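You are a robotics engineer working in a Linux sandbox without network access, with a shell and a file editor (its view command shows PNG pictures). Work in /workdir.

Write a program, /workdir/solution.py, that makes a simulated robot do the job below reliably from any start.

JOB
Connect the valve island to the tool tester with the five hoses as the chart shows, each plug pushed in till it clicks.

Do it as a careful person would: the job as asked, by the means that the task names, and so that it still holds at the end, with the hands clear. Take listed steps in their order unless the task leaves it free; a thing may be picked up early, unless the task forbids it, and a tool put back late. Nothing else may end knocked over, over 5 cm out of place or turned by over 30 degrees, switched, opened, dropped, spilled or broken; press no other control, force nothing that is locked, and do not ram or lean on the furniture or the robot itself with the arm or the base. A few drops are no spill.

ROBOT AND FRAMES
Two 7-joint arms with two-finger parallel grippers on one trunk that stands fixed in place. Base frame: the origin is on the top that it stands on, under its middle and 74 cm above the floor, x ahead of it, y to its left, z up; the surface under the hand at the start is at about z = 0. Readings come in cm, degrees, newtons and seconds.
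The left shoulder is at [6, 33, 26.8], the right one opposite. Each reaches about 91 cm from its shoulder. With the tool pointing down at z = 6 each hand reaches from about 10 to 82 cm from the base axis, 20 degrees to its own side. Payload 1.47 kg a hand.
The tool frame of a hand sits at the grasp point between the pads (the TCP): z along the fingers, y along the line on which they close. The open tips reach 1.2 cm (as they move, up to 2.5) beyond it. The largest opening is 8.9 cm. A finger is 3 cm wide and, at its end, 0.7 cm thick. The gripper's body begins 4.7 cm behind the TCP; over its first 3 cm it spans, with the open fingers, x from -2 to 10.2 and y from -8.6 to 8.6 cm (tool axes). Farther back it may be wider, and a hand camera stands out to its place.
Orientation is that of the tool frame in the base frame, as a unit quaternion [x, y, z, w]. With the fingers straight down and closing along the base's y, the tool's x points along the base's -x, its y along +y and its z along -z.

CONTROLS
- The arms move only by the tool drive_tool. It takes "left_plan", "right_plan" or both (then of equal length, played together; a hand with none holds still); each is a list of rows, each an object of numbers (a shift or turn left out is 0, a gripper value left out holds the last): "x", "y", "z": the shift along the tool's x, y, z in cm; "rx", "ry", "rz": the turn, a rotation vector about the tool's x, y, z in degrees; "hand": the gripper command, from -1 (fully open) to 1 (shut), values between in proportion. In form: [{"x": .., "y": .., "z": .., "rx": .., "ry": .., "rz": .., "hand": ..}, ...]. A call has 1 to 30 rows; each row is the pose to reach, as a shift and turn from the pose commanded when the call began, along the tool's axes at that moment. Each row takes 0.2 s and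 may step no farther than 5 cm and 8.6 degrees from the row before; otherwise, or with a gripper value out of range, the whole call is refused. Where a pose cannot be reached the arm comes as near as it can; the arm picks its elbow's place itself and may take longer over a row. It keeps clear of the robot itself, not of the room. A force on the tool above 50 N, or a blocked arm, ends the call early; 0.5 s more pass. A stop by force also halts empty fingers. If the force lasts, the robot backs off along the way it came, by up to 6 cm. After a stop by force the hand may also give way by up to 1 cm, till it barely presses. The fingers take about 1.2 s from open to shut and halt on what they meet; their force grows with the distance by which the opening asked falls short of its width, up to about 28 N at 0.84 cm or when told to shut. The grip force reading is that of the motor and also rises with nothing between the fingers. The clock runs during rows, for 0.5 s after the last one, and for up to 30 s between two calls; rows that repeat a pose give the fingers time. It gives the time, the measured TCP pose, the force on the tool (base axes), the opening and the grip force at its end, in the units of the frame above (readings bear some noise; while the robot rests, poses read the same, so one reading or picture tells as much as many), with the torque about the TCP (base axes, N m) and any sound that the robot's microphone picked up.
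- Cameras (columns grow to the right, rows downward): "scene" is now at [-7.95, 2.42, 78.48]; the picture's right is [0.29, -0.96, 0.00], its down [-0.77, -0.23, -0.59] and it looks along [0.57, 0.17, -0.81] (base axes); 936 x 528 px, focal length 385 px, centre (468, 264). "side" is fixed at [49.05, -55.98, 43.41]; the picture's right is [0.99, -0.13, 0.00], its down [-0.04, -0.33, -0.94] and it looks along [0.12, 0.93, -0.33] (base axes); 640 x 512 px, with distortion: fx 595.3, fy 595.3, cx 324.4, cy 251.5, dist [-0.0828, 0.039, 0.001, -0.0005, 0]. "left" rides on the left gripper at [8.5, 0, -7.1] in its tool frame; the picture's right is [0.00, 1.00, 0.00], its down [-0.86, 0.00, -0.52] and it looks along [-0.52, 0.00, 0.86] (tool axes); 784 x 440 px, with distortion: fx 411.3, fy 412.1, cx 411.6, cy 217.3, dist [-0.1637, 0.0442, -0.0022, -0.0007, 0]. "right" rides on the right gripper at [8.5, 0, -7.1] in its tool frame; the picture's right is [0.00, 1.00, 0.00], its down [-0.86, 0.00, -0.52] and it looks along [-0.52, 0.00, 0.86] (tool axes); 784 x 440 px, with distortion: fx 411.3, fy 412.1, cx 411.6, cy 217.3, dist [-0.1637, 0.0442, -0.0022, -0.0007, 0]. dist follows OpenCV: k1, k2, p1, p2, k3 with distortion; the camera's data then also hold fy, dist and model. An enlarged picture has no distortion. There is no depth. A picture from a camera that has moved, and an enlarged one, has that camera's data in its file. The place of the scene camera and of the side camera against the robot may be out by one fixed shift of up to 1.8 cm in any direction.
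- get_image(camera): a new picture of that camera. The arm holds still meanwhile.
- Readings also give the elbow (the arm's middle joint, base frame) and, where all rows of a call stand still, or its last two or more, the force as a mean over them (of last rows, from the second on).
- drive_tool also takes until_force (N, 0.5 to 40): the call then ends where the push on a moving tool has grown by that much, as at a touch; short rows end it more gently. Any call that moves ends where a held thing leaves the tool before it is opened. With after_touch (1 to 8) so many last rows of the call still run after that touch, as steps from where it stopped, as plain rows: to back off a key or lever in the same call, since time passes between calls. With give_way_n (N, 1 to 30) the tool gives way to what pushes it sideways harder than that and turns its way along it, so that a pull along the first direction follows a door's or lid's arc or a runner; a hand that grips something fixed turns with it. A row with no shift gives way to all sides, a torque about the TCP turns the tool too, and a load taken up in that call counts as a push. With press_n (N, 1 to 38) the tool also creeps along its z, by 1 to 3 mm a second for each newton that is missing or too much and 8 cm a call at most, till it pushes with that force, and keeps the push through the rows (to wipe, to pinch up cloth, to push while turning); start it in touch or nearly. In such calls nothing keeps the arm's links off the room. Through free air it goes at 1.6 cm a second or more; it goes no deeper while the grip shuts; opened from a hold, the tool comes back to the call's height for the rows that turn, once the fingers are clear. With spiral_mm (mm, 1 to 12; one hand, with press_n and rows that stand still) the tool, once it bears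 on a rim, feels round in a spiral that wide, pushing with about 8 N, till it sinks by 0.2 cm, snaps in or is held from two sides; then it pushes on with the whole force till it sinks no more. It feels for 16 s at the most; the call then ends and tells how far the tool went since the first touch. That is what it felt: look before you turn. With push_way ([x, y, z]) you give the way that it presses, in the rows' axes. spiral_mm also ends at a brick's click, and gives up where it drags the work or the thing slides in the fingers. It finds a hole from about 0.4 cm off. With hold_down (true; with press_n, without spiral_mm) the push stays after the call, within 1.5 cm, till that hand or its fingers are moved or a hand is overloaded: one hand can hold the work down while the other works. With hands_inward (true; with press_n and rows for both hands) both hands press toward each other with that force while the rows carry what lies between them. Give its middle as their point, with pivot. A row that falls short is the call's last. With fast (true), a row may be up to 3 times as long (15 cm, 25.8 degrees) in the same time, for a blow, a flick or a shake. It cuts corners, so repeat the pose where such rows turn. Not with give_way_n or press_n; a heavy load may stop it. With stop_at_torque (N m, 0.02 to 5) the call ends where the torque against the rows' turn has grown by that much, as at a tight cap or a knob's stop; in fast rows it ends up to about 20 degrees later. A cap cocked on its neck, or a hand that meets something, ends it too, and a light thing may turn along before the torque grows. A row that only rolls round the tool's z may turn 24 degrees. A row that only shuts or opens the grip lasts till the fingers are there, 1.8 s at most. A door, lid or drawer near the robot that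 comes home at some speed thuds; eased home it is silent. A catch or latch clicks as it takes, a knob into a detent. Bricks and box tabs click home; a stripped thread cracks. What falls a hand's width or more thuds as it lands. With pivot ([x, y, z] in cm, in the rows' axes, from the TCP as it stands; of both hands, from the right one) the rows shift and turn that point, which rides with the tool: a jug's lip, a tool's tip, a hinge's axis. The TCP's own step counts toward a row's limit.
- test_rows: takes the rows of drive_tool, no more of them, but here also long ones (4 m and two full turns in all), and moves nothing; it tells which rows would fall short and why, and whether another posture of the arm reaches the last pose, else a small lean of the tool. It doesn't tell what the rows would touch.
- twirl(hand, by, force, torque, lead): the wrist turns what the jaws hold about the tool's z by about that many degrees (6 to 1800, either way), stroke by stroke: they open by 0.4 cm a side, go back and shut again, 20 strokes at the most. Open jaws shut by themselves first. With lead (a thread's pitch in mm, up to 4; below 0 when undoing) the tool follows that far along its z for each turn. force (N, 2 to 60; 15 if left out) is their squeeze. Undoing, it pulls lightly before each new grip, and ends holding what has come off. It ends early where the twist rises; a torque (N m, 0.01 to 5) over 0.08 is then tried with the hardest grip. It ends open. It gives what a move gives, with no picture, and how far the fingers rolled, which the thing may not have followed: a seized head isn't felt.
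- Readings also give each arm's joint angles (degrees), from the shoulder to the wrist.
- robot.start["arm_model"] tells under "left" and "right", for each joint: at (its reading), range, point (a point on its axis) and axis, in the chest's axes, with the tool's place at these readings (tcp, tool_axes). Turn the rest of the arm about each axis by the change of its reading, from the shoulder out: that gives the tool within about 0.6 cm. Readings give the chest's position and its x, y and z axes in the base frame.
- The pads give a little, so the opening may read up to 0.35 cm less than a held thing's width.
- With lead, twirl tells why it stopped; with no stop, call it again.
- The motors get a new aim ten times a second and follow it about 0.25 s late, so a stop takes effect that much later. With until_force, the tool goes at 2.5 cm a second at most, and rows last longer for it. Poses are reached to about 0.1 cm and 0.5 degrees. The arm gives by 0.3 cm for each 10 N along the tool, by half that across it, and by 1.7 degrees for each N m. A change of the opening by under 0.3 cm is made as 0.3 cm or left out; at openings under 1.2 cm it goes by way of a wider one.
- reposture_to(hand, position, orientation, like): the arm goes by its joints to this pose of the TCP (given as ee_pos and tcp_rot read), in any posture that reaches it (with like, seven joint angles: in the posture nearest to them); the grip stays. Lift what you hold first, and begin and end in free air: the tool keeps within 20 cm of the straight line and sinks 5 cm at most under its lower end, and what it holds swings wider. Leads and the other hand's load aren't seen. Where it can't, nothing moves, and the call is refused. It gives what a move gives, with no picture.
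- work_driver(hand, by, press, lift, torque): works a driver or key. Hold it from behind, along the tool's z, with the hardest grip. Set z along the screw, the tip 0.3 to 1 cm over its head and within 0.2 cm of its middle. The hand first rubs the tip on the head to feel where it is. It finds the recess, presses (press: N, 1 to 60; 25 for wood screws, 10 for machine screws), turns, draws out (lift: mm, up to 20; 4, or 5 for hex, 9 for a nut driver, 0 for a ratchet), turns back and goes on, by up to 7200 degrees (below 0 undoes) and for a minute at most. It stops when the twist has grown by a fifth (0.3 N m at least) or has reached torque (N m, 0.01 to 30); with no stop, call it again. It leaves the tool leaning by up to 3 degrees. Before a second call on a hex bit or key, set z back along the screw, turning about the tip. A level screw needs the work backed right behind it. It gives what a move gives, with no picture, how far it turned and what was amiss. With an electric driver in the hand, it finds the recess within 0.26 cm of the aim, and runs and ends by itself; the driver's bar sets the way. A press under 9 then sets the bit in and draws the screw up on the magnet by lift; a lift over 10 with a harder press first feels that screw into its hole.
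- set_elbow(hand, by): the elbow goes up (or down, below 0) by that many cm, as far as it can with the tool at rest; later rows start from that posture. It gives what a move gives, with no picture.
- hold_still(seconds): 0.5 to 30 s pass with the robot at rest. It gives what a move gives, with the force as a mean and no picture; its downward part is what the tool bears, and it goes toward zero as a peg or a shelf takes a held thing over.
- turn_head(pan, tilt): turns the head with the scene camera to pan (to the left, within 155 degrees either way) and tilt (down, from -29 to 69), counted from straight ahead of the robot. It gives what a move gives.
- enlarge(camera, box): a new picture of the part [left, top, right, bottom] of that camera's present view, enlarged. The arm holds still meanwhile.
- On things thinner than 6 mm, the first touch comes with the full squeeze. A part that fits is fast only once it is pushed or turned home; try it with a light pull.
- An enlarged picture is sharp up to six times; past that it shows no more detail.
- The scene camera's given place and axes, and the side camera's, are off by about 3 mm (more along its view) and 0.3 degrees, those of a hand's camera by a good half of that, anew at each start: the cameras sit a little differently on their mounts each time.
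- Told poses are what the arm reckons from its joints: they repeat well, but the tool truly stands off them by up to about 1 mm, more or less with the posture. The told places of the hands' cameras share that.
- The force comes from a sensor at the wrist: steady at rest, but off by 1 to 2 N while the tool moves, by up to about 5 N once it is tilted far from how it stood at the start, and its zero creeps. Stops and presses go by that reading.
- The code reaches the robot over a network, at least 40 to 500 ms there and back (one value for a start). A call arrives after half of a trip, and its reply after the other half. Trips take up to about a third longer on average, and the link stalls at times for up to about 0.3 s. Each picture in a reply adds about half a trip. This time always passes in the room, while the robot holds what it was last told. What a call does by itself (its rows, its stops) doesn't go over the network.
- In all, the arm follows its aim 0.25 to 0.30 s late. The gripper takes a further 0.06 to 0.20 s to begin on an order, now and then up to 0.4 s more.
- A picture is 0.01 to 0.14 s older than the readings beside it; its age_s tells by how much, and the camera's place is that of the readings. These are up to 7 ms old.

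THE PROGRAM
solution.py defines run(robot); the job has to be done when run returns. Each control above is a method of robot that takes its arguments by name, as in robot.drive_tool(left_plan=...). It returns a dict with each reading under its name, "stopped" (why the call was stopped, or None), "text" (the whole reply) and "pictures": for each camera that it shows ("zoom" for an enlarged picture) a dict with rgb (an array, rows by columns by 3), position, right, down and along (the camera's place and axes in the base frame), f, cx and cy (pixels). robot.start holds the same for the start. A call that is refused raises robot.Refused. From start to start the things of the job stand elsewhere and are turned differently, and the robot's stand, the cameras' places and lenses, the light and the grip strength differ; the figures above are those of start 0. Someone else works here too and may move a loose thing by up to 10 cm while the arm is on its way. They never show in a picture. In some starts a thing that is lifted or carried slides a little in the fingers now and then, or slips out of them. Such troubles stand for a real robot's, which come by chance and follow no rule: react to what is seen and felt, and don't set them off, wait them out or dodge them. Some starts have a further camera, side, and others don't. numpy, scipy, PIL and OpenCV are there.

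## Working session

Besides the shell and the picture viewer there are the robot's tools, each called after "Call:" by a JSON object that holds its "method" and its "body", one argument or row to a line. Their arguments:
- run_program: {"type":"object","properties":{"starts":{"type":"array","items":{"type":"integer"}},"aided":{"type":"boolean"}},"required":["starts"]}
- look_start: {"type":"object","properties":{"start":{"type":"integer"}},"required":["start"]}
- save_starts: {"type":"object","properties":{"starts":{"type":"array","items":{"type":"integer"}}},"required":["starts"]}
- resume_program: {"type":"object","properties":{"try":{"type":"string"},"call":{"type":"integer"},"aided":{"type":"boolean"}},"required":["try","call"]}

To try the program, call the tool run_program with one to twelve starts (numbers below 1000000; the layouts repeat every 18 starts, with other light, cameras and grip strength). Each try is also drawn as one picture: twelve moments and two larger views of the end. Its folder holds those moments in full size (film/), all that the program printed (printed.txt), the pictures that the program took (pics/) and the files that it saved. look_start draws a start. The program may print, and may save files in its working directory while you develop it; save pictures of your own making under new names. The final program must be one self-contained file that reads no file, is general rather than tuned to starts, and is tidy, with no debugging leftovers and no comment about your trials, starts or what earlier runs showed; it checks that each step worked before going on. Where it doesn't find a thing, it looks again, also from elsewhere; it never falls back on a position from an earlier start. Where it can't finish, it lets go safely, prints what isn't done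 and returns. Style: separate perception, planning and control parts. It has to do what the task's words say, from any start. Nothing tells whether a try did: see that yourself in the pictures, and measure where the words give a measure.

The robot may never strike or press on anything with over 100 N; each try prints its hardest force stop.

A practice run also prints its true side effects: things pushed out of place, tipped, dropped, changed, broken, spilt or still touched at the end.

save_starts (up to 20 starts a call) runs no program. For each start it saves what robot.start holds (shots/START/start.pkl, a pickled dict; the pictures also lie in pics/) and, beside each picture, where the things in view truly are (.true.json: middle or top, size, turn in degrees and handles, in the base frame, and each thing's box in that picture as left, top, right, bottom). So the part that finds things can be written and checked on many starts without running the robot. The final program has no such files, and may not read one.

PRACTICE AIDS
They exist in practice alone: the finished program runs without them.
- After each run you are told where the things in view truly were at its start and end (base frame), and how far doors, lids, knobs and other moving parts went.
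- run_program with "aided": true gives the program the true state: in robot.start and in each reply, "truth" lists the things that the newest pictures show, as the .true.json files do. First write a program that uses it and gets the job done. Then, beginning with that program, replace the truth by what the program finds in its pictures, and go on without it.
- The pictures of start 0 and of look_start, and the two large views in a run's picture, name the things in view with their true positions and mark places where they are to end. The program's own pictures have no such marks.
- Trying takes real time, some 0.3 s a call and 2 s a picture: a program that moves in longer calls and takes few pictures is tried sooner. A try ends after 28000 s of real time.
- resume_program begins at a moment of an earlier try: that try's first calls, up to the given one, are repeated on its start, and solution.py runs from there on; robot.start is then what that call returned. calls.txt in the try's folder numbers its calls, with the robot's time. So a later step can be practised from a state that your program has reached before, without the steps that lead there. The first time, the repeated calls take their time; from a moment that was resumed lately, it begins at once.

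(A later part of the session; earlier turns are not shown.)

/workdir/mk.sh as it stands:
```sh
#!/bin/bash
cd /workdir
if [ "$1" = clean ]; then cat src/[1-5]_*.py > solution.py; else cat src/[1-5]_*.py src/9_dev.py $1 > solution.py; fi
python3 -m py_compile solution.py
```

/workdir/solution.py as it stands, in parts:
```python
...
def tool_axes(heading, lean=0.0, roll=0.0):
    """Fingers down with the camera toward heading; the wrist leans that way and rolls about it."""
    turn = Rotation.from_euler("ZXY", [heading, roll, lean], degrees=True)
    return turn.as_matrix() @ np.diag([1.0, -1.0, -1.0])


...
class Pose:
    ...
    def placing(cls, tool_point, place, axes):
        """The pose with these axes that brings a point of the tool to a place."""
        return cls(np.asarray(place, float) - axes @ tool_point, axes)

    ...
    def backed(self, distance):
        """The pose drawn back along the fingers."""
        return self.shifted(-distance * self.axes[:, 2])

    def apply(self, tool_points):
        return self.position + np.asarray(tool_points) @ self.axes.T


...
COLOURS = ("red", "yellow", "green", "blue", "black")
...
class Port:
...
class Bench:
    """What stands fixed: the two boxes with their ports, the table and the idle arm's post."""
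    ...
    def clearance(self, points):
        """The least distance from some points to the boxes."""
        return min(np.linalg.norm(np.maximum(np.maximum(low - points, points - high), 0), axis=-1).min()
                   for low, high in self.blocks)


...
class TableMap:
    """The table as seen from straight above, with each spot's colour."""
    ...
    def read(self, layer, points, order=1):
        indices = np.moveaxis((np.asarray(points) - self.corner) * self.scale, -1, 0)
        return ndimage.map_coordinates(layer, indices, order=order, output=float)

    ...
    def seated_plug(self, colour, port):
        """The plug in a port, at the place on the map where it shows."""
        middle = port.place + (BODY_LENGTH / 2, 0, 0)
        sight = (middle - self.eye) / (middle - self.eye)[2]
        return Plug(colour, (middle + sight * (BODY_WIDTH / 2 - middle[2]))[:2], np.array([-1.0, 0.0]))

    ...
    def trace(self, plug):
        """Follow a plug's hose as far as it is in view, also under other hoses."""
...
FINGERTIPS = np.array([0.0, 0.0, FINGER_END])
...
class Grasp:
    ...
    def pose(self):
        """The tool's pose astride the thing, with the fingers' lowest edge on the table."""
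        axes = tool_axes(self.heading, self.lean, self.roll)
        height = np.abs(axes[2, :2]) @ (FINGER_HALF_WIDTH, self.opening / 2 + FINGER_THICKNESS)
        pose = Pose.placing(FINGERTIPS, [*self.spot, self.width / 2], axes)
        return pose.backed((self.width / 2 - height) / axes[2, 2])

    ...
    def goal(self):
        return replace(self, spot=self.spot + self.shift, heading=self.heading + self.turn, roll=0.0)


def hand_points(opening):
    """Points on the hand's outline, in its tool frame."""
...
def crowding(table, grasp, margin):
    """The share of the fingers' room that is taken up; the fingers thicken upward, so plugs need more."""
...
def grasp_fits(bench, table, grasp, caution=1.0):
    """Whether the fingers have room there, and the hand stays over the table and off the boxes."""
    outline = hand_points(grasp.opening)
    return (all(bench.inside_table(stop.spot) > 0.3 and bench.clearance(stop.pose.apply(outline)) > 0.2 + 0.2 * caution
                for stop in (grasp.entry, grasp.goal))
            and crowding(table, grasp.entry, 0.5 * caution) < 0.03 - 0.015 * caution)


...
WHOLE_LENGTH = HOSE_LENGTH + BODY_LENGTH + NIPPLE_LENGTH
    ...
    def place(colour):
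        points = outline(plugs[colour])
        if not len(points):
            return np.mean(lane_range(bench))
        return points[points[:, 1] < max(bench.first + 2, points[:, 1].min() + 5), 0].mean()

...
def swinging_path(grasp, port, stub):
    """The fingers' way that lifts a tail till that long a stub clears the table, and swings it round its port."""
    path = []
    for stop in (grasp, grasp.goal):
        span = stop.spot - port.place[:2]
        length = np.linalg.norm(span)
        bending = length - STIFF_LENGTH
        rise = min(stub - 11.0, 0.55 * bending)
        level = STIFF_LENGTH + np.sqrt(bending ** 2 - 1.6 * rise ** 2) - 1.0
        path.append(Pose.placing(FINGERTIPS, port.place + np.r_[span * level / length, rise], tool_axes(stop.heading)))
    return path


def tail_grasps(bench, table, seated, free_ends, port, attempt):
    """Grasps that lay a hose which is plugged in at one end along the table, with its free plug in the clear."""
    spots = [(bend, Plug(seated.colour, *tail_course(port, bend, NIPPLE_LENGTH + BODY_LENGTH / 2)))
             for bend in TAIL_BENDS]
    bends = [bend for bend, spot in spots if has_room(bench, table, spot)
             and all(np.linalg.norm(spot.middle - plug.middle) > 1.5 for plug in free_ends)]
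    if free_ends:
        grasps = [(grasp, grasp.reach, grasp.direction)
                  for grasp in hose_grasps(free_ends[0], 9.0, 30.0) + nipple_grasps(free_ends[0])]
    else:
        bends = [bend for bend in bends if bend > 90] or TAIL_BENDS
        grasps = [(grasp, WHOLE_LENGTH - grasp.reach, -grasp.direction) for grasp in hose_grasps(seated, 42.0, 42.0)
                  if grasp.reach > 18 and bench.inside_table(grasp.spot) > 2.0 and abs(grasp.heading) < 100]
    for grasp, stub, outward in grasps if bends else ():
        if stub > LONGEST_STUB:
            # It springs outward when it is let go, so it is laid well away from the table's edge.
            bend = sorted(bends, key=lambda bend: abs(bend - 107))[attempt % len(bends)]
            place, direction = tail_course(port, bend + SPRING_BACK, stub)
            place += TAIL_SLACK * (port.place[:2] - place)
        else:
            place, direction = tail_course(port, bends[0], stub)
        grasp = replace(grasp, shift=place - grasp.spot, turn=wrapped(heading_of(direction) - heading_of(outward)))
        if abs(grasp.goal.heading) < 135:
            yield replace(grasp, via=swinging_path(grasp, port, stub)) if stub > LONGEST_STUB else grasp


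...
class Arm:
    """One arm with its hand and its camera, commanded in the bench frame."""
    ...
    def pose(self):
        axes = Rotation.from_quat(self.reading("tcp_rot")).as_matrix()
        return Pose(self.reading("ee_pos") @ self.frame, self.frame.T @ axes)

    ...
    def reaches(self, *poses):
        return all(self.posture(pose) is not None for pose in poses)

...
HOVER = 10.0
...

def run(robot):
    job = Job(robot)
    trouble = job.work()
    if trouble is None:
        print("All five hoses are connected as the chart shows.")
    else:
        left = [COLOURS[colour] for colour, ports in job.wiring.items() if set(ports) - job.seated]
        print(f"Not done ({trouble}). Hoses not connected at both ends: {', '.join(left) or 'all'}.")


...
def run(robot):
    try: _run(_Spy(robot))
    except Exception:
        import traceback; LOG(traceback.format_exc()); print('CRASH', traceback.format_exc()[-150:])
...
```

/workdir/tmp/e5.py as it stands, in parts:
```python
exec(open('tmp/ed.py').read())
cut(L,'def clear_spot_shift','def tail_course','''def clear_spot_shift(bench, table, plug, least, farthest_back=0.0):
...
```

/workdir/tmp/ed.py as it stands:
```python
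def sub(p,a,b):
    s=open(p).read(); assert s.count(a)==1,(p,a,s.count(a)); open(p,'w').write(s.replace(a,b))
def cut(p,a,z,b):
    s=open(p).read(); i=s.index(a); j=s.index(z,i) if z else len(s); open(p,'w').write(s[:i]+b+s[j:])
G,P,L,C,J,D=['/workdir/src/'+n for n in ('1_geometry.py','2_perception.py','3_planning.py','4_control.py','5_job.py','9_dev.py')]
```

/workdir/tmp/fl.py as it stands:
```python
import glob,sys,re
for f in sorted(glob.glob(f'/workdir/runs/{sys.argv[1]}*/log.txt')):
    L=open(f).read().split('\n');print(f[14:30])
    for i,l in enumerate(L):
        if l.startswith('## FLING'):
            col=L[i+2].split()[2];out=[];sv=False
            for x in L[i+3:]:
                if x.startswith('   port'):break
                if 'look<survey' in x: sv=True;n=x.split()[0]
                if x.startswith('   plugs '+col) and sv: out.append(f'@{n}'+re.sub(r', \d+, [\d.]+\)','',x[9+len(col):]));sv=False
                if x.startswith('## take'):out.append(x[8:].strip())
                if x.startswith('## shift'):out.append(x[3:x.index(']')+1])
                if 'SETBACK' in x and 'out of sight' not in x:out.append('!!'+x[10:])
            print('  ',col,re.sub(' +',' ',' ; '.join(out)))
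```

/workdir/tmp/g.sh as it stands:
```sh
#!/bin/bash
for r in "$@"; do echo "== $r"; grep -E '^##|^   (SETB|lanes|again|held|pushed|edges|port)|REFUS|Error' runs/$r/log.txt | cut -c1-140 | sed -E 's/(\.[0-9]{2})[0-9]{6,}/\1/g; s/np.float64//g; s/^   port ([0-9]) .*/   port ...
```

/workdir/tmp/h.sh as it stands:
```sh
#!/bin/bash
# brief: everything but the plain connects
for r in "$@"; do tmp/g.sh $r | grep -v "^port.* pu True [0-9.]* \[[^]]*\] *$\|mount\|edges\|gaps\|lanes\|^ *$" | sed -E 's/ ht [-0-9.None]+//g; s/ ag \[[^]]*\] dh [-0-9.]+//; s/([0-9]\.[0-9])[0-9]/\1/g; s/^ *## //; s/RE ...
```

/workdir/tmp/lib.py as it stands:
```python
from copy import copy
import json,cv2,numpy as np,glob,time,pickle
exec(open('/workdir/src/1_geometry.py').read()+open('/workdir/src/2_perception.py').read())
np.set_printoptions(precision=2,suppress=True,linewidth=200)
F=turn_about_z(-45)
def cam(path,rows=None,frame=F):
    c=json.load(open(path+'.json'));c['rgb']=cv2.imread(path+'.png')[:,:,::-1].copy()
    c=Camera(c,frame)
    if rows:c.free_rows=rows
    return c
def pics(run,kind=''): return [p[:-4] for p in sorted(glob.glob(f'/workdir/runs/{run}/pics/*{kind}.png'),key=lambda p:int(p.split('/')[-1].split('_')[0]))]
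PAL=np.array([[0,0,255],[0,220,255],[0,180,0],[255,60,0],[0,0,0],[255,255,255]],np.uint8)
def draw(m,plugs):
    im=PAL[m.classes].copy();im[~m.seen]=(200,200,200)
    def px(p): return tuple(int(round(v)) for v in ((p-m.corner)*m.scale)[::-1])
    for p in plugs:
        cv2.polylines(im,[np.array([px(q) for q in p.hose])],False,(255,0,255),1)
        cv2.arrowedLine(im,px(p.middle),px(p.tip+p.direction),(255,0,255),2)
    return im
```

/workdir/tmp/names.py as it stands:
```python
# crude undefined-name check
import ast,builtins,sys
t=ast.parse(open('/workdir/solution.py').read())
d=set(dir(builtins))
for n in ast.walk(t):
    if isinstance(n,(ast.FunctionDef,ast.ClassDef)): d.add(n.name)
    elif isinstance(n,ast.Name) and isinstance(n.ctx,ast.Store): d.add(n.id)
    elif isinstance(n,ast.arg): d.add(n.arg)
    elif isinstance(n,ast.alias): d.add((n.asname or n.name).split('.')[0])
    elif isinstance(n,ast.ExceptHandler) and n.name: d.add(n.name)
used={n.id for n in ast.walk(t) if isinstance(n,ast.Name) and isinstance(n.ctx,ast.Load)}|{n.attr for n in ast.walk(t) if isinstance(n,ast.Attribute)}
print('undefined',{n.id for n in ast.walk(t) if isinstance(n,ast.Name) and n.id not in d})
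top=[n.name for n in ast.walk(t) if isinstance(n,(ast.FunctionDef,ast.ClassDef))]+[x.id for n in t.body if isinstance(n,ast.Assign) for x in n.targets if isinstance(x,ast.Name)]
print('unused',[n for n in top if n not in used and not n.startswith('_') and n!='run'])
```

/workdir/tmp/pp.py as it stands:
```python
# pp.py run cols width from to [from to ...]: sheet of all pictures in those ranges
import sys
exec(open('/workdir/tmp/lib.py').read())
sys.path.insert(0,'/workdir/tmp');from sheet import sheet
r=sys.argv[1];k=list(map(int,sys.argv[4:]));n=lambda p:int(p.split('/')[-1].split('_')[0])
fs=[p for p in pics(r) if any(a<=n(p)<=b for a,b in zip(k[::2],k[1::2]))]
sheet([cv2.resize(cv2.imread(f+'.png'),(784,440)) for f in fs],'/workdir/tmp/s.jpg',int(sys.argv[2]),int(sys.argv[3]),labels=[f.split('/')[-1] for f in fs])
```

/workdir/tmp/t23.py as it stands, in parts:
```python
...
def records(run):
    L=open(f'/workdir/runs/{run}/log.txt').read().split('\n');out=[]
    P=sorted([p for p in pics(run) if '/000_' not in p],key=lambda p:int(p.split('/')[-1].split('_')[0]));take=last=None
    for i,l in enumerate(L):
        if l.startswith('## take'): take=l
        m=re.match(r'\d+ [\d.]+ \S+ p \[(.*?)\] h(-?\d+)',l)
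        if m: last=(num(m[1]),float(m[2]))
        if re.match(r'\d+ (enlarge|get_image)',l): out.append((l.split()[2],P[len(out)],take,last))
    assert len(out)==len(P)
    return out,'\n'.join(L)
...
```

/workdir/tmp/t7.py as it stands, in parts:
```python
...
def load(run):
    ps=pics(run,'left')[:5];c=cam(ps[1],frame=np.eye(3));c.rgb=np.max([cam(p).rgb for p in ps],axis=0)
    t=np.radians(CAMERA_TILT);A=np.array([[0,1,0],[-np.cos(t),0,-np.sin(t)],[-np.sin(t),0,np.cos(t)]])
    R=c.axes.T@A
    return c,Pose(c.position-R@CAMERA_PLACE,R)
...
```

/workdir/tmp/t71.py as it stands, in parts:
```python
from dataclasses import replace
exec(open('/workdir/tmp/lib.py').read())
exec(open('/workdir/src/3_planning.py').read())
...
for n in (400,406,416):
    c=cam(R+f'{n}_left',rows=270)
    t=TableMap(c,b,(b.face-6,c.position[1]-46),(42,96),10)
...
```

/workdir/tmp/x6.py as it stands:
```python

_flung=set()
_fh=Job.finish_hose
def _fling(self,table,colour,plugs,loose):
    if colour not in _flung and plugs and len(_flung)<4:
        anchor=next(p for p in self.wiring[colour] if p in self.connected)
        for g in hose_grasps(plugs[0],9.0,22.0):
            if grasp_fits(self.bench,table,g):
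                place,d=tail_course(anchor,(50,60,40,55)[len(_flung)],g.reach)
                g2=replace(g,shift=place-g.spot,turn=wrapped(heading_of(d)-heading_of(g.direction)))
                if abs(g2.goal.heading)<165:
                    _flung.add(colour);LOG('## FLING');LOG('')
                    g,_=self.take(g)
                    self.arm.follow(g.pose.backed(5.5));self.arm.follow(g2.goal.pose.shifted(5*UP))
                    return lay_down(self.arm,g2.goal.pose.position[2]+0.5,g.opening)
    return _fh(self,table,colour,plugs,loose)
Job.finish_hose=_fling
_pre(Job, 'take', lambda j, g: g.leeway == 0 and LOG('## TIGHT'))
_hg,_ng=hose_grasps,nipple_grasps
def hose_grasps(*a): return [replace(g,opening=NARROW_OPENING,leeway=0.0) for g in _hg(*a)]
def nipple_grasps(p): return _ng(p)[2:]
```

```bash
cd /workdir && python3 tmp/fl.py 056 | sed -E "s/@[0-9]+ \[\] ; //g; s/(!! the yellow hose's free end can't be reached ; )+/!!unreach; /g" | cut -c1-330; tmp/h.sh $(cd runs; ls -d 056*) | sed -E 's/pu False -?0.0 \[[^]]*\]/x/g; s/pu True [0-9.]+ \[[^]]*\]/ok/g; s/ h-?[0-9]+//g; s/TIGHT;//g; s/ shift \[[^]]*\] [-0-9.]*/ S/g; s/!! the [a-z]* hose.s free end is out of sight;//g' | cut -c1-900;  grep -h "follow<shift" runs/056*/log.txt | grep -c stopped;  grep -h "follow<shift" runs/056*/log.txt | sed -E 's/.*F \[//; s/\].*//' | awk '{printf "%.0f ", sqrt($1^2+$2^2+$3^2)}'
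```

```text
056_start203258/
== 056_start203258;yellow [24.7 37.2] r14.7 HOIST;red [31.5 49.7] r17.8;black [21.7 19.0] r12.3;green [16.4 41.5] r25.0;blue [11.0 68.4] r2.7 roll16 S;blue [10.2 25.8] r6.7 HOIST;blue [21.8 8.2] r12.3 HOIST;4 REF;FLING;red [28.8 45.1] r9.0;TIGHT S;red [33.0 68.7] r29.9;FLING;blue [21.9 37.8] r13.1;TIGHT S;blue [32.3 58.4] r29.9;black [22.9 9.7] r14.7 HOIST;FLING;yellow [26.2 47.5] r9.1;TIGHT S;yellow [33.1 73.1] r29.9;FLING;black [27.8 41.8] r9.1;TIGHT S;black [32.4 65.6] r29.1;
== 056_start324269;red [27.7 42.4] r12.2;blue [19.3 38.6] r12.2 HOIST;black [24.6 51.1] r12.3;yellow [14.7 45.6] r16.2;green [12.8 45.6] r6.6 roll6;FLING;red [29.2 49.9] r9.0;TIGHT S;red [32.6 71.1] r30.7;black [22.4 42.0] r-0.3 roll-10 S;FLING;blue [25.7 44.2] r12.2;TIGHT S;blue [32.0 65.8] r29.1;FLING;yellow [25.2 52.0] r9.1;4 !! a move fell short;TIGHT S;yellow [28.2 78.5] r25.1;TIGHT S;yellow [31.5 75.7] r29.1;FLING;black [27.9 45.8] r9.0;TIGHT S;black [32.2 70.2] r29.1;green [10.5 31.0] r13.9;
== 056_start652723;red [30.5 46.5] r10.7;yellow [18.0 51.5] r11.4 HOIST;blue [21.7 44.3] r10.7;black [25.4 44.1] r9.9;green [13.8 48.3] r13.9;black [22.5 19.2] r34.7;FLING;red [23.9 53.4] r9.1;TIGHT S;red [29.3 78.0] r26.7;TIGHT S;red [20.1 52.6] r9.0;FLING;black [28.3 51.1] r9.1;TIGHT S;black [32.7 72.2] r30.7;FLING;blue [26.4 46.8] r9.1;TIGHT S;blue [32.3 69.4] r29.9;FLING;yellow [27.4 58.2] r9.0;11 !! the yellow hose's free end can't be reached;
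== 056_start956849;red [29.7 46.2] r13.0;black [24.1 48.4] r13.1;yellow [15.3 60.6] r24.2;blue [17.4 43.1] r13.9;green [13.3 47.5] r12.3;black [23.1 21.1] r27.5;FLING;red [26.0 48.8] r9.1;TIGHT S;red [32.4 71.0] r30.7;FLING;black [27.8 45.7] r9.0;TIGHT S;black [32.0 70.4] r29.1;blue [22.4 14.8] r13.1 HOIST;green [16.5 21.2] r8.3 HOIST;REF;FLING;yellow [22.7 50.7] r9.1;4 !! a move fell short;TIGHT S;yellow [28.8 78.4] r25.9;green [20.1 45.9] r-0.3 roll-10 S;FLING;green [22.5 43.2] r16.3;TIGHT S;green [32.4 58.7] r30.7;
0
1 1 0 0 0 0 0 1 0 0 1 0 0 0 1 1 1 1 1 1 1 1 1 1 Traceback (most recent call last):
  File "/workdir/tmp/fl.py", line 6, in <module>
    col=L[i+2].split()[2];out=[];sv=False
        ~~~~~~~~~~~~~~^^^
IndexError: list index out of range
```

```bash
cd /workdir && grep -B5 -m2 "fell short" runs/056_start324269/log.txt | sed -E 's/<advance.*<run//; s/ +/ /g' | cut -c1-260; grep -A14 "take yellow \[28" runs/056_start324269/log.txt | sed -E 's/ +/ /g' | cut -c1-170;  grep -B2 -A1 -m2 "REFUSED" runs/056_start203258/log.txt | sed -E 's/ +/ /g' | cut -c1-260; sed -n '/^def tool_axes/,/^class/p' src/1_geometry.py
```

```text
411 639.7 nudge<lay_down<_fling p [42.36 65.71 2.92] h141 F [-0. 0.28 -0.3 ] w 0.53 q 
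412 641.0 nudge<grip<lay_down p [42.36 65.71 2.94] h141 F [-0.14 0.08 -0.07] w 1.32 q 
413 642.2 nudge<lay_down<_fling p [42.32 65.67 4.14] h141 F [-0.14 0.14 0. ] w 1.32 q 
414 643.5 nudge<grip<lay_down p [42.32 65.67 4.13] h141 F [-0.29 0.13 0.08] w 4.23 q 
415 645.2 follow<rise<survey p [42.19 65.53 10.29] h140 F [-0.71 -0.14 0. ] w 2.44 q [20, 74, -38, 24, 37, 86, 101] left hand out of reach, approached as far as the arm can: row 3 (row 3: the arm is stretched; short by 1.3 cm and 0.0 degrees)
 SETBACK a move fell short
416 646.2 follow<rise<survey p [42.22 65.51 10.41] h140 F [-0.07 0.07 0.1 ] w 2.44 q [20, 74, -37, 22, 36, 86, 101] left hand out of reach, approached as far as the arm can: row 1 (row 1: the arm is stretched; short by 2.0 cm and 0.0 degrees)
 SETBACK a move fell short
## take yellow [28.21 78.5 ] r25.1 h-8 
423 657.7 travel<look_again<g p [28.44 78.43 12.49] h-8 F [-0.49 0.35 0.2 ] w 2.44 q [21, 69, -64, 47, 57, 87, -73]
424 get_image look<look_again<g<take
 again [-0.23 -0.87] dh 5.4
425 659.7 follow<take<g p [28.16 77.6 10.05] h-3 F [-0.07 0.07 0.3 ] w 1.32 q [26, 69, -64, 55, 58, 82, -70]
426 661.2 follow<touch_down<take p [28.22 77.48 4. ] h-3 F [-0.71 0.28 0.2 ] w 1.32 q [27, 74, -63, 58, 62, 77, -72]
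427 663.7 nudge<touch_down<take p [28.2 77.58 2.51] h-3 F [-0.35 -0.21 0.7 ] w 1.32 q stopped in row 9 (left hand): the force on the tool changed by as much as was asked;
428 664.7 nudge<touch_down<take p [28.21 77.59 2.6 ] h-3 F [-0.14 0.28 0.3 ] w 1.32 q 
429 666.0 nudge<close_on<take p [28.21 77.59 2.6 ] h-3 F [-0.23 0.21 0.23] w 0.48 q 
430 678.7 follow<shift<g p [21.86 69.01 7.44] h-68 F [-0.28 0.42 -0.2 ] w 0.48 q [47, 53, -63, 96, 52, 65, -143]
431 681.2 nudge<lay_down<shift p [21.82 69.04 3.04] h-68 F [-0.57 0.14 1.1 ] w 0.48 q 
432 682.9 nudge<grip<lay_down p [21.8 69.05 3.08] h-68 F [-1.07 0.41 1.24] w 1.29 q 
433 684.0 nudge<lay_down<shift p [21.87 69.01 4.27] h-68 F [0.07 0.21 0.2 ] w 1.29 q 
434 685.5 nudge<grip<lay_down p [21.79 69.03 4.26] h-68 F [-1.8 0.45 0.36] w 4.2 q 
435 687.1 follow<rise<survey p [21.84 68.99 13.91] h-68 F [-0.28 -0.14 -0.3 ] w 2.41 q [49, 48, -68, 93, 47, 71, -141]
217 307.0 travel<glide<draw_aside p [21.63 8.05 20. ] h85 F [-0.07 0.21 -0.8 ] w 0.47 q [160, 23, -97, 122, 26, 63, 90]
218 310.2 travel<glide<draw_aside p [21.72 8.15 26.26] h86 F [-0.42 0.42 -0.4 ] w 0.47 q [74, -4, -3, 116, 0, 68, 111]
219 REFUSED reposture_to travel<glide<draw_aside it found no way there; nothing moved
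220 311.5 follow<travel<glide p [21.64 8.08 32.39] h86 F [-0.42 0.14 -0.8 ] w 0.47 q [73, -5, -2, 107, 0, 78, 112]
221 REFUSED reposture_to travel<glide<draw_aside it found no way there; nothing moved
222 312.9 follow<travel<glide p [21.75 8.15 38.72] h88 F [ 0. -0.28 -0.7 ] w 0.47 q [72, -4, -1, 95, 0, 88, 113]
def tool_axes(heading, lean=0.0, roll=0.0):
    """Fingers down with the camera toward heading; the wrist leans that way and rolls about it."""
    turn = Rotation.from_euler("ZXY", [heading, roll, lean], degrees=True)
    return turn.as_matrix() @ np.diag([1.0, -1.0, -1.0])


@dataclass
class Pose:
```

```bash
cd /workdir && python3 - <<'E'
exec(open('tmp/ed.py').read())
sub(L,"""        grasps = [(grasp, WHOLE_LENGTH - grasp.reach, -grasp.direction) for grasp in hose_grasps(seated, 42.0, 42.0)
""","""        lean = np.interp(port.place[1], (74.0, 84.0), (0.0, -20.0))     # far along the bench, it gains reach
        grasps = [(replace(grasp, lean=lean), WHOLE_LENGTH - grasp.reach, -grasp.direction)
                  for grasp in hose_grasps(seated, 42.0, 42.0)
""")
sub(L,"""        path.append(Pose.placing(FINGERTIPS, port.place + np.r_[span * level / length, rise], tool_axes(stop.heading)))
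""","""        path.append(Pose.placing(FINGERTIPS, port.place + np.r_[span * level / length, rise], stop.pose.axes))
""")
E
./mk.sh clean; cat > tmp/t72.py <<'E'
import pickle
exec(open('/workdir/tmp/lib.py').read())
exec(open('/workdir/solution.py').read().split('def run(robot)')[0])
st=pickle.load(open('/workdir/shots/7/start.pkl','rb'))
class Rb: start=st
arm=Arm(Rb,'left',F)
R='/workdir/runs/055_start652723/pics/'
rows=[[Port(np.array([6.8,y0+3.59*i,4.25])) for i in range(5)] for y0 in (48.3,71.3)]
b=Bench(rows,np.array([27.6,-19,0]));b.front,b.end=35.2,96.8
for n in (562,567,571,574,590,595):
    c=cam(R+f'{n}_left',rows=270)
    t=TableMap(c,b,(b.face-6,c.position[1]-46),(42,96),10)
    s=t.seated_plug(COLOURS.index('yellow'),b.ports[9]);t.trace(s)
    for g in tail_grasps(b,t,s,[],b.ports[9],0):
        if grasp_fits(b,t,g) and arm.reaches(g.pose,g.pose.backed(HOVER),g.goal.pose,g.goal.pose.backed(HOVER)):
            print(n,g.spot,g.reach,g.heading,g.lean,g.goal.spot,g.goal.heading,[(p.position,arm.reaches(p),b.clearance(p.apply(hand_points(1))).round(1)) for p in g.via]);break
E
python3 tmp/t72.py
sed -i '/^_hg,_ng/,$d; s/colour not in _flung and plugs and len(_flung)<4/colour not in _flung and plugs and COLOURS[colour] in ("yellow","red")/; s/(50,60,40,55)\[len(_flung)\]/60/' tmp/x6.py; sed -i '/TIGHT/d' tmp/x6.py; ./mk.sh tmp/x6.py; python3 tmp/names.py
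```

```text
562 [31.23 82.42] 28.250000000000004 -12.99999999999986 -20.0 [21.72 71.83] -85.99479166666667 [(array([24.2 , 83.43, 16.85]), True, np.float64(14.6)), (array([17.96, 76.11, 14.49]), True, np.float64(8.9))]
567 [31.34 82.27] 28.250000000000004 -11.748814175645826 -20.0 [21.72 71.83] -85.99479166666669 [(array([24.27, 83.31, 16.92]), True, np.float64(14.7)), (array([17.96, 76.11, 14.49]), True, np.float64(8.9))]
574 [32.34 81.81] 29.05 -12.499885736561493 -20.0 [21.75 71.15] -87.76331018518519 [(array([24.99, 82.98, 17.51]), True, np.float64(15.6)), (array([18.  , 75.61, 14.76]), True, np.float64(9.2))]
590 [32.2  78.44] 30.650000000000002 -28.99816969416901 -20.0 [21.76 69.78] -91.07812500000001 [(array([26.86, 80.16, 15.95]), True, np.float64(16.1)), (array([18.04, 74.61, 15.3 ]), True, np.float64(9.7))]
595 [33.09 77.93] 31.450000000000003 -29.750528834508234 -20.0 [21.74 69.1 ] -92.6244212962963 [(array([28.58, 79.46, 15.15]), True, np.float64(17.0)), (array([18.36, 73.75, 15.15]), True, np.float64(9.9))]
undefined set()
unused []
```

Call:
{"method": "run_program", "body": {
  "starts": [652723,657484,324269,109308]
}}

```text
start 652723: the program ran to its end; ended at 719 s after 475 calls; force stops 0; side effects: none; picture: runs/057_start652723/film.png
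truly, at the start (base frame, cm): blue hose middle [57.1, 26.9, 0.4]; blue hose plug middle [41.2, 10.4, 0.7], turned -47.0 degrees; blue hose plug middle [72.9, 43.4, 0.7], turned 135.0 degrees; green hose middle [52.8, 33.1, 0.4]; green hose plug middle [36.8, 17.1, 0.7], turned 140.0 degrees; green hose plug middle [69.6, 48.4, 0.7], turned -43.0 degrees; red hose middle [64.8, 22.2, 0.4]; red hose plug middle [49.2, 5.5, 0.7], turned 137.0 degrees; red hose plug middle [80.5, 38.8, 0.7], turned 137.0 degrees; yellow hose middle [56.1, 36.0, 0.7]; yellow hose plug middle [45.2, 15.9, 0.8], turned -35.0 degrees; yellow hose plug middle [68.4, 55.3, 0.7], turned -35.0 degrees; black hose middle [59.9, 24.6, 0.4]; black hose plug middle [44.4, 7.9, 0.7], turned -43.0 degrees; black hose plug middle [75.6, 41.3, 0.7], turned 137.0 degrees; air line chart middle [30.2, 54.0, 16.8], turned 65.0 degrees
truly, at the end (base frame, cm): blue hose middle [56.8, 31.2, 2.9]; blue hose plug middle [39.7, 28.6, 4.2], turned -126.0 degrees; blue hose plug middle [58.5, 47.4, 4.2], turned -130.0 degrees; green hose middle [25.0, 9.1, 0.4]; green hose plug middle [12.7, -10.2, 0.7], turned -36.0 degrees; green hose plug middle [38.3, 27.7, 0.7], turned -41.0 degrees; red hose middle [61.8, 36.3, 2.4]; red hose plug middle [44.8, 33.7, 4.2], turned -55.0 degrees; red hose plug middle [63.6, 52.5, 4.2], turned -135.0 degrees; yellow hose middle [77.8, 37.1, -0.1]; yellow hose plug middle [84.9, 24.0, -14.2], turned -47.0 degrees; yellow hose plug middle [66.2, 55.0, 4.2], turned -133.0 degrees; black hose middle [63.0, 35.4, 2.4]; black hose plug middle [49.9, 38.8, 4.1], turned 110.0 degrees; black hose plug middle [61.1, 49.9, 4.1], turned 53.0 degrees
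Not done (the yellow hose's free end can't be reached). Hoses not connected at both ends: yellow, green.

start 657484: the program ran to its end; ended at 603 s after 427 calls; force stops 0; side effects: none; picture: runs/057_start657484/film.png
truly, at the start (base frame, cm): blue hose middle [51.9, 31.9, 0.4]; blue hose plug middle [38.0, 13.8, 0.7], turned -39.0 degrees; blue hose plug middle [63.5, 51.4, 0.7], turned -27.0 degrees; green hose middle [53.3, 38.5, 0.7]; green hose plug middle [34.4, 25.5, 0.7], turned 125.0 degrees; green hose plug middle [71.9, 51.9, 0.8], turned 120.0 degrees; red hose middle [61.6, 17.8, 0.4]; red hose plug middle [44.8, 2.3, 0.7], turned 132.0 degrees; red hose plug middle [78.6, 33.1, 0.7], turned 132.0 degrees; yellow hose middle [63.2, 35.4, 0.4]; yellow hose plug middle [46.3, 20.0, 0.7], turned -48.0 degrees; yellow hose plug middle [80.2, 50.7, 0.7], turned -48.0 degrees; black hose middle [58.3, 23.1, 0.4]; black hose plug middle [43.0, 6.1, 0.7], turned -42.0 degrees; black hose plug middle [73.6, 40.0, 0.7], turned 138.0 degrees; air line chart middle [27.0, 57.0, 16.8], turned 30.0 degrees
truly, at the end (base frame, cm): blue hose middle [26.8, 4.1, 0.5]; blue hose plug middle [12.2, -13.5, 0.8], turned -117.0 degrees; blue hose plug middle [42.3, 20.8, 0.8], turned -18.0 degrees; green hose middle [25.1, 10.5, 0.5]; green hose plug middle [6.0, -2.1, 0.9], turned -105.0 degrees; green hose plug middle [43.8, 23.7, 0.7], turned -44.0 degrees; red hose middle [61.8, 36.4, 2.2]; red hose plug middle [44.8, 33.7, 4.2], turned -101.0 degrees; red hose plug middle [63.6, 52.5, 4.2], turned -134.0 degrees; yellow hose middle [77.6, 37.0, 0.0]; yellow hose plug middle [84.4, 23.4, -14.0], turned -55.0 degrees;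 yellow hose plug middle [66.2, 55.0, 4.2], turned -132.0 degrees; black hose middle [64.4, 37.0, 2.2]; black hose plug middle [49.9, 38.8, 4.2], turned -107.0 degrees; black hose plug middle [61.1, 50.0, 4.2], turned -132.0 degrees
Not done (the yellow hose's free end can't be reached). Hoses not connected at both ends: yellow, green, blue.

start 324269: the program ran to its end; ended at 872 s after 607 calls; force stops 0; side effects: none; picture: runs/057_start324269/film.png
truly, at the start (base frame, cm): blue hose middle [47.4, 25.3, 0.6]; blue hose plug middle [35.0, 6.1, 0.7], turned 141.0 degrees; blue hose plug middle [57.1, 45.9, 0.8], turned 134.0 degrees; green hose middle [52.9, 38.0, 0.4]; green hose plug middle [38.8, 20.1, 0.7], turned -39.0 degrees; green hose plug middle [67.2, 55.8, 0.7], turned -37.0 degrees; red hose middle [59.1, 19.6, 0.4]; red hose plug middle [42.8, 3.5, 0.7], turned 134.0 degrees; red hose plug middle [75.5, 35.4, 0.7], turned 134.0 degrees; yellow hose middle [49.5, 28.4, 0.4]; yellow hose plug middle [33.4, 12.2, 0.7], turned -42.0 degrees; yellow hose plug middle [65.8, 44.3, 0.7], turned -43.0 degrees; black hose middle [62.8, 27.8, 0.4]; black hose plug middle [46.6, 11.6, 0.7], turned -45.0 degrees; black hose plug middle [79.2, 43.7, 0.7], turned 135.0 degrees; air line chart middle [34.2, 57.8, 16.8], turned 29.0 degrees
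truly, at the end (base frame, cm): blue hose middle [52.5, 26.8, 3.0]; blue hose plug middle [36.2, 25.1, 4.2], turned 47.0 degrees; blue hose plug middle [55.0, 43.8, 4.1], turned 63.0 degrees; green hose middle [53.1, 25.8, 3.3]; green hose plug middle [38.7, 27.6, 4.1], turned 52.0 degrees; green hose plug middle [52.4, 41.3, 4.1], turned 66.0 degrees; red hose middle [58.2, 32.8, 2.3]; red hose plug middle [41.3, 30.2, 4.2], turned -119.0 degrees; red hose plug middle [60.1, 48.9, 4.2], turned -133.0 degrees; yellow hose middle [60.1, 34.3, 3.3]; yellow hose plug middle [43.8, 32.7, 4.1], turned 60.0 degrees; yellow hose plug middle [62.6, 51.5, 4.2], turned 49.0 degrees; black hose middle [59.3, 31.8, 2.4]; black hose plug middle [46.4, 35.2, 4.1], turned 59.0 degrees; black hose plug middle [57.6, 46.4, 4.1], turned 61.0 degrees; air line chart middle [34.2, 57.8, 16.8], turned 29.0 degrees
All five hoses are connected as the chart shows.

start 109308: the program ran to its end; ended at 940 s after 627 calls; force stops 0; side effects: none; picture: runs/057_start109308/film.png
truly, at the start (base frame, cm): blue hose middle [53.7, 25.4, 0.4]; blue hose plug middle [37.8, 9.0, 0.7], turned 136.0 degrees; blue hose plug middle [69.7, 41.7, 0.7], turned 136.0 degrees; green hose middle [42.2, 26.1, 0.5]; green hose plug middle [25.4, 10.8, 0.7], turned -56.0 degrees; green hose plug middle [55.6, 44.3, 0.8], turned -9.0 degrees; red hose middle [62.7, 18.6, 0.4]; red hose plug middle [46.1, 2.9, 0.7], turned 133.0 degrees; red hose plug middle [79.4, 34.2, 0.7], turned 133.0 degrees; yellow hose middle [53.4, 36.6, 0.4]; yellow hose plug middle [35.9, 22.3, 0.7], turned 135.0 degrees; yellow hose plug middle [73.0, 48.2, 0.7], turned 117.0 degrees; black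 hose middle [59.0, 25.6, 0.4]; black hose plug middle [43.4, 8.9, 0.7], turned -43.0 degrees; black hose plug middle [74.7, 42.2, 0.7], turned 137.0 degrees; air line chart middle [30.1, 57.3, 16.8], turned 62.0 degrees
truly, at the end (base frame, cm): blue hose middle [53.2, 27.6, 2.6]; blue hose plug middle [36.2, 25.1, 4.2], turned -131.0 degrees; blue hose plug middle [55.0, 43.8, 4.2], turned 14.0 degrees; green hose middle [54.3, 27.1, 2.8]; green hose plug middle [38.7, 27.6, 4.2], turned -126.0 degrees; green hose plug middle [52.4, 41.3, 4.1], turned -86.0 degrees; red hose middle [58.2, 32.8, 2.3]; red hose plug middle [41.3, 30.2, 4.2], turned -120.0 degrees; red hose plug middle [60.1, 48.9, 4.2], turned -135.0 degrees; yellow hose middle [60.2, 34.3, 3.4]; yellow hose plug middle [43.8, 32.7, 4.1], turned -168.0 degrees; yellow hose plug middle [62.6, 51.5, 4.2], turned 47.0 degrees; black hose middle [59.4, 31.9, 2.4]; black hose plug middle [46.4, 35.2, 4.1], turned 57.0 degrees; black hose plug middle [57.6, 46.4, 4.1], turned 63.0 degrees; air line chart middle [30.1, 57.3, 16.8], turned 62.0 degrees
All five hoses are connected as the chart shows.
```

```bash
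cd /workdir && grep -E "^   (fine|edges)|mount" runs/057_start652723/log.txt runs/057_start657484/log.txt | cut -c1-120; python3 tmp/fl.py 057 | sed -E "s/@[0-9]+ \[\] ; //g; s/(!! the yellow hose's free end can't be reached ; )+/!!unreach; /g" | cut -c1-250; cat > tmp/t72.py <<'E'
import pickle,re
exec(open('/workdir/tmp/lib.py').read())
exec(open('/workdir/solution.py').read().split('def run(robot)')[0])
for run,lay in (('057_start652723',7),('057_start657484',16)):
    st=pickle.load(open(f'/workdir/shots/{lay}/start.pkl','rb'))
    class Rb: start=st
    arm=Arm(Rb,'left',F)
    rows=[[Port(np.array([6.8,y0+3.59*i,4.25])) for i in range(5)] for y0 in (48.3,71.3)]
    b=Bench(rows,np.array([27.6,-19,0]))
    b.front,b.end=map(float,re.findall(r'\((\d+\.\d+)\)',re.search('edges.*',open(f'/workdir/runs/{run}/log.txt').read())[0]))
    for p in pics(run,'left')[-10::2]:
        c=cam(p,rows=270)
        t=TableMap(c,b,(b.face-6,c.position[1]-46),(42,96),10)
        s=t.seated_plug(COLOURS.index('yellow'),b.ports[9]);t.trace(s)
        gs=list(tail_grasps(b,t,s,[],b.ports[9],0))
        print(p[-8:],c.position.round(),len(s.hose),s.hose[-1],[(round(float(g.reach)),round(float(crowding(t,g,0.5)),2),[int(arm.reaches(q)) for q in (g.pose,g.pose.backed(HOVER),g.goal.pose,g.goal.pose.backed(HOVER))]) for g in gs[::3]])
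E
python3 tmp/t72.py; python3 tmp/pp.py 057_start652723 2 640 490 499 >/dev/null; ls runs/057_start652723/pics | tail -3
```

```text
runs/057_start652723/log.txt:## mount [-0.1  -0.29  0.14]
runs/057_start652723/log.txt:   fine [ 6.72 71.3   4.27  6.77 85.64  4.27]
runs/057_start652723/log.txt:   fine [ 6.77 48.31  4.28  6.75 62.68  4.28]
runs/057_start652723/log.txt:   edges (np.float64(34.91299629846625), np.float64(96.64415236467941))
runs/057_start657484/log.txt:## mount [ 0.07 -0.21 -0.05]
runs/057_start657484/log.txt:   fine [ 6.86 71.39  4.3   6.88 85.64  4.3 ]
runs/057_start657484/log.txt:   fine [ 6.78 48.33  4.24  6.85 62.68  4.24]
runs/057_start657484/log.txt:   edges (np.float64(35.06315129173481), np.float64(96.85861904565459))
057_start109308/
   red shift [-9.71 -9.23] ; red [32.58 70.91] r30.7 h-34 ; @250 [([27.12, 42.42], -83]
   yellow shift [-11.12 -11.82] ; yellow [32.89 77.22] r29.9 h-18 ; @590 [([25.9, 46.09], -93]
057_start324269/
   red shift [-9.81 -9.22] ; red [32.5 70.99] r30.7 h-34 ; @245 [([27.43, 42.6], -82]
   yellow shift [-10.12 -11.22] ; yellow [32.72 77.24] r29.9 h-17 ; @490 [([28.25, 46.32], -83]
057_start652723/
   red shift [-9.68 -8.97] ; red [32.42 75.7 ] r30.7 h-35 ; @214 [([26.69, 47.19], -84]
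   yellow !!unreach; !! the yellow hose's free end can't be reached
057_start657484/
   red shift [-11.98 -10.26] ; red [32.42 76.02] r30.7 h-35 ; @231 [([18.42, 46.18], -104] ; shift [9.58 3.17] ; red [19.87 52.41] r9.0 h79 ; @247 [([30.14, 49.27], -85]
   yellow !!unreach; !! the yellow hose's free end can't be reached
494_left [24. 44. 49.] 63 [32.02 80.23] [(28, 0.0, [0, 0, 1, 1]), (26, 0.0, [0, 0, 1, 0]), (23, 0.0, [0, 0, 1, 0]), (21, 0.0, [0, 0, 1, 0]), (19, 0.0, [1, 1, 1, 0])]
501_left [32. 35. 46.] 1 [ 8.55 89.93] []
507_left [28. 58. 47.] 71 [34.56 78.13] [(31, 0.0, [0, 0, 1, 1]), (28, 0.0, [0, 0, 1, 1]), (26, 0.0, [0, 0, 1, 0]), (23, 0.0, [0, 0, 1, 0]), (21, 0.0, [1, 1, 1, 0]), (19, 0.0, [1, 1, 1, 0])]
513_left [29. 65. 52.] 72 [35.27 77.7 ] [(31, 0.0, [0, 0, 1, 1]), (28, 0.0, [0, 0, 1, 1]), (26, 0.0, [0, 0, 1, 0]), (23, 0.0, [0, 0, 1, 0]), (21, 0.0, [1, 1, 1, 0]), (19, 0.0, [1, 1, 1, 0])]
519_left [30. 51. 50.] 74 [35.39 77.57] [(31, 0.0, [0, 0, 1, 1]), (28, 0.0, [0, 0, 1, 1]), (26, 0.0, [0, 0, 1, 0]), (23, 0.0, [0, 0, 1, 0]), (21, 0.0, [1, 1, 1, 0]), (19, 0.0, [1, 1, 1, 0])]
444_left [24. 44. 49.] 64 [32.2  79.88] [(28, 0.0, [0, 0, 1, 1]), (26, 0.0, [0, 0, 1, 0]), (23, 0.0, [0, 0, 1, 0]), (21, 0.0, [0, 0, 1, 0]), (19, 0.0, [1, 1, 1, 0])]
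450_left [32. 35. 46.] 1 [ 8.55 89.93] []
457_left [28. 58. 47.] 72 [34.79 77.82] [(31, 0.0, [0, 0, 1, 1]), (28, 0.0, [0, 0, 1, 1]), (26, 0.0, [0, 0, 1, 0]), (23, 0.0, [0, 0, 1, 0]), (21, 0.0, [1, 1, 1, 0]), (19, 0.0, [1, 1, 1, 0])]
463_left [29. 65. 52.] 72 [35.2  77.74] [(31, 0.0, [0, 0, 1, 1]), (28, 0.0, [0, 0, 1, 1]), (26, 0.0, [0, 0, 1, 0]), (23, 0.0, [0, 0, 1, 0]), (21, 0.0, [1, 1, 1, 0]), (19, 0.0, [1, 1, 1, 0])]
469_left [30. 51. 50.] 74 [35.29 77.52] [(31, 0.0, [0, 0, 1, 1]), (29, 0.0, [0, 0, 1, 1]), (27, 0.0, [0, 0, 1, 0]), (24, 0.0, [0, 0, 1, 0]), (22, 0.0, [0, 0, 1, 0]), (19, 0.0, [1, 1, 1, 0])]
519_left.png
523_left.json
523_left.png
```

```bash
cd /workdir && python3 - <<'E'
exec(open('tmp/ed.py').read())
sub(L,"""        lean = np.interp(port.place[1], (74.0, 84.0), (0.0, -20.0))     # far along the bench, it gains reach
        grasps = [(replace(grasp, lean=lean), WHOLE_LENGTH - grasp.reach, -grasp.direction)
""","""        roll = np.interp(port.place[1], (76.0, 84.0), (0.0, 12.0))      # far along the bench, it gains reach
        grasps = [(replace(grasp, roll=roll), WHOLE_LENGTH - grasp.reach, -grasp.direction)
""")
s=open('tmp/t72.py').read()
s=s.replace("(('057_start652723',7),('057_start657484',16))","(('057_start652723',7),('057_start657484',16),('055_start652723',7))").replace("for p in pics(run,'left')[-10::2]:","for p in pics(run,'left')[-10::2] if run[:3]=='057' else [f'/workdir/runs/{run}/pics/{n}_left' for n in (562,567,574)]:")
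s=s.replace("g.goal.pose.backed(HOVER))]","g.goal.pose.backed(HOVER),*g.via)]").replace("gs[::3]","gs[:12:2]").replace("[int(arm.reaches(q))","''.join([str(int(arm.reaches(q)))").replace("*g.via)])","*g.via)]))")
open('tmp/t72.py','w').write(s)
E
./mk.sh clean; python3 tmp/t72.py
```

```text
494_left [24. 44. 49.] 63 [32.02 80.23] [(28, 0.0, '111111'), (27, 0.0, '111111'), (25, 0.0, '111111'), (23, 0.0, '111111'), (22, 0.0, '111111'), (20, 0.0, '111111')]
501_left [32. 35. 46.] 1 [ 8.55 89.93] []
507_left [28. 58. 47.] 71 [34.56 78.13] [(31, 0.0, '111111'), (29, 0.0, '111111'), (27, 0.0, '111111'), (26, 0.0, '111111'), (24, 0.0, '111111'), (23, 0.0, '111111')]
513_left [29. 65. 52.] 72 [35.27 77.7 ] [(31, 0.0, '111111'), (29, 0.0, '111111'), (27, 0.0, '111111'), (26, 0.0, '111111'), (24, 0.0, '111111'), (23, 0.0, '111111')]
519_left [30. 51. 50.] 74 [35.39 77.57] [(31, 0.0, '111111'), (29, 0.0, '111111'), (27, 0.0, '111111'), (26, 0.0, '111111'), (24, 0.0, '111111'), (23, 0.0, '111111')]
444_left [24. 44. 49.] 64 [32.2  79.88] [(28, 0.0, '111111'), (27, 0.0, '111111'), (25, 0.0, '111111'), (23, 0.0, '111111'), (22, 0.0, '111111'), (20, 0.0, '111111')]
450_left [32. 35. 46.] 1 [ 8.55 89.93] []
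457_left [28. 58. 47.] 72 [34.79 77.82] [(31, 0.0, '111111'), (29, 0.0, '111111'), (27, 0.0, '111111'), (26, 0.0, '111111'), (24, 0.0, '111111'), (23, 0.0, '111111')]
463_left [29. 65. 52.] 72 [35.2  77.74] [(31, 0.0, '111111'), (29, 0.0, '111111'), (27, 0.0, '111111'), (26, 0.0, '111111'), (24, 0.0, '111111'), (23, 0.0, '111111')]
469_left [30. 51. 50.] 74 [35.29 77.52] [(31, 0.0, '111111'), (30, 0.0, '111111'), (28, 0.0, '111111'), (27, 0.0, '111111'), (25, 0.0, '111111'), (23, 0.0, '111111')]
562_left [30. 51. 50.] 70 [35.29 80.79] [(30, 0.0, '111111'), (28, 0.0, '111111'), (27, 0.0, '111111'), (25, 0.0, '111111'), (23, 0.0, '111111'), (22, 0.0, '111111')]
567_left [28. 58. 47.] 68 [34.76 81.2 ] [(30, 0.0, '111111'), (28, 0.0, '111111'), (27, 0.0, '111111'), (25, 0.0, '111111'), (23, 0.0, '111111'), (22, 0.0, '111111')]
574_left [29. 65. 52.] 69 [35.39 80.85] [(29, 0.0, '111111'), (27, 0.0, '111111'), (26, 0.0, '111111'), (24, 0.0, '111111'), (23, 0.0, '111111'), (21, 0.0, '111111')]
```

```bash
cd /workdir && sed -i 's/in ("yellow","red")/in ("yellow",)/' tmp/x6.py && ./mk.sh tmp/x6.py && python3 tmp/names.py
```

```text
undefined set()
unused []
```

Call:
{"method": "run_program", "body": {
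  "starts": [652723,657484]
}}

```text
start 652723: the program ran to its end; ended at 744 s after 506 calls; force stops 0; side effects: none; picture: runs/058_start652723/film.png
truly, at the start (base frame, cm): blue hose middle [57.1, 26.9, 0.4]; blue hose plug middle [41.2, 10.4, 0.7], turned -47.0 degrees; blue hose plug middle [72.9, 43.4, 0.7], turned 135.0 degrees; green hose middle [52.8, 33.1, 0.4]; green hose plug middle [36.8, 17.1, 0.7], turned 140.0 degrees; green hose plug middle [69.6, 48.4, 0.7], turned -43.0 degrees; red hose middle [64.8, 22.2, 0.4]; red hose plug middle [49.2, 5.5, 0.7], turned 137.0 degrees; red hose plug middle [80.5, 38.8, 0.7], turned 137.0 degrees; yellow hose middle [56.1, 36.0, 0.7]; yellow hose plug middle [45.2, 15.9, 0.8], turned -35.0 degrees; yellow hose plug middle [68.4, 55.3, 0.7], turned -35.0 degrees; black hose middle [59.9, 24.6, 0.4]; black hose plug middle [44.4, 7.9, 0.7], turned -43.0 degrees; black hose plug middle [75.6, 41.3, 0.7], turned 137.0 degrees; air line chart middle [30.2, 54.0, 16.8], turned 65.0 degrees
truly, at the end (base frame, cm): blue hose middle [56.7, 31.2, 2.6]; blue hose plug middle [39.7, 28.6, 4.2], turned -130.0 degrees; blue hose plug middle [58.5, 47.4, 4.2], turned -129.0 degrees; green hose middle [56.6, 29.3, 3.0]; green hose plug middle [42.3, 31.1, 4.1], turned 51.0 degrees; green hose plug middle [56.0, 44.8, 4.1], turned 73.0 degrees; red hose middle [61.7, 36.4, 2.1]; red hose plug middle [44.8, 33.7, 4.2], turned 38.0 degrees; red hose plug middle [63.6, 52.5, 4.2], turned -134.0 degrees; yellow hose middle [63.7, 37.9, 3.2]; yellow hose plug middle [47.4, 36.2, 4.1], turned -152.0 degrees; yellow hose plug middle [66.2, 55.0, 4.2], turned 47.0 degrees; black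 hose middle [64.4, 37.0, 2.1]; black hose plug middle [49.9, 38.8, 4.2], turned 34.0 degrees; black hose plug middle [61.1, 50.0, 4.2], turned -133.0 degrees; air line chart middle [30.2, 54.0, 16.8], turned 65.0 degrees
All five hoses are connected as the chart shows.

start 657484: the program ran to its end; ended at 812 s after 596 calls; force stops 0; side effects: none; picture: runs/058_start657484/film.png
truly, at the start (base frame, cm): blue hose middle [51.9, 31.9, 0.4]; blue hose plug middle [38.0, 13.8, 0.7], turned -39.0 degrees; blue hose plug middle [63.5, 51.4, 0.7], turned -27.0 degrees; green hose middle [53.3, 38.5, 0.7]; green hose plug middle [34.4, 25.5, 0.7], turned 125.0 degrees; green hose plug middle [71.9, 51.9, 0.8], turned 120.0 degrees; red hose middle [61.6, 17.8, 0.4]; red hose plug middle [44.8, 2.3, 0.7], turned 132.0 degrees; red hose plug middle [78.6, 33.1, 0.7], turned 132.0 degrees; yellow hose middle [63.2, 35.4, 0.4]; yellow hose plug middle [46.3, 20.0, 0.7], turned -48.0 degrees; yellow hose plug middle [80.2, 50.7, 0.7], turned -48.0 degrees; black hose middle [58.3, 23.1, 0.4]; black hose plug middle [43.0, 6.1, 0.7], turned -42.0 degrees; black hose plug middle [73.6, 40.0, 0.7], turned 138.0 degrees; air line chart middle [27.0, 57.0, 16.8], turned 30.0 degrees
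truly, at the end (base frame, cm): blue hose middle [56.0, 30.3, 3.0]; blue hose plug middle [39.7, 28.6, 4.1], turned 57.0 degrees; blue hose plug middle [58.5, 47.4, 4.1], turned 58.0 degrees; green hose middle [56.5, 29.3, 3.1]; green hose plug middle [42.3, 31.1, 4.1], turned 53.0 degrees; green hose plug middle [56.0, 44.8, 4.1], turned 73.0 degrees; red hose middle [61.7, 36.4, 2.1]; red hose plug middle [44.8, 33.7, 4.2], turned 39.0 degrees; red hose plug middle [63.6, 52.5, 4.2], turned -132.0 degrees; yellow hose middle [64.3, 38.9, 2.5]; yellow hose plug middle [47.4, 36.2, 4.2], turned 34.0 degrees; yellow hose plug middle [66.1, 55.0, 4.2], turned -135.0 degrees; black hose middle [62.9, 35.4, 2.4]; black hose plug middle [49.9, 38.7, 4.1], turned 63.0 degrees; black hose plug middle [61.1, 49.9, 4.1], turned 56.0 degrees; air line chart middle [27.0, 57.0, 16.8], turned 30.0 degrees
All five hoses are connected as the chart shows.
```

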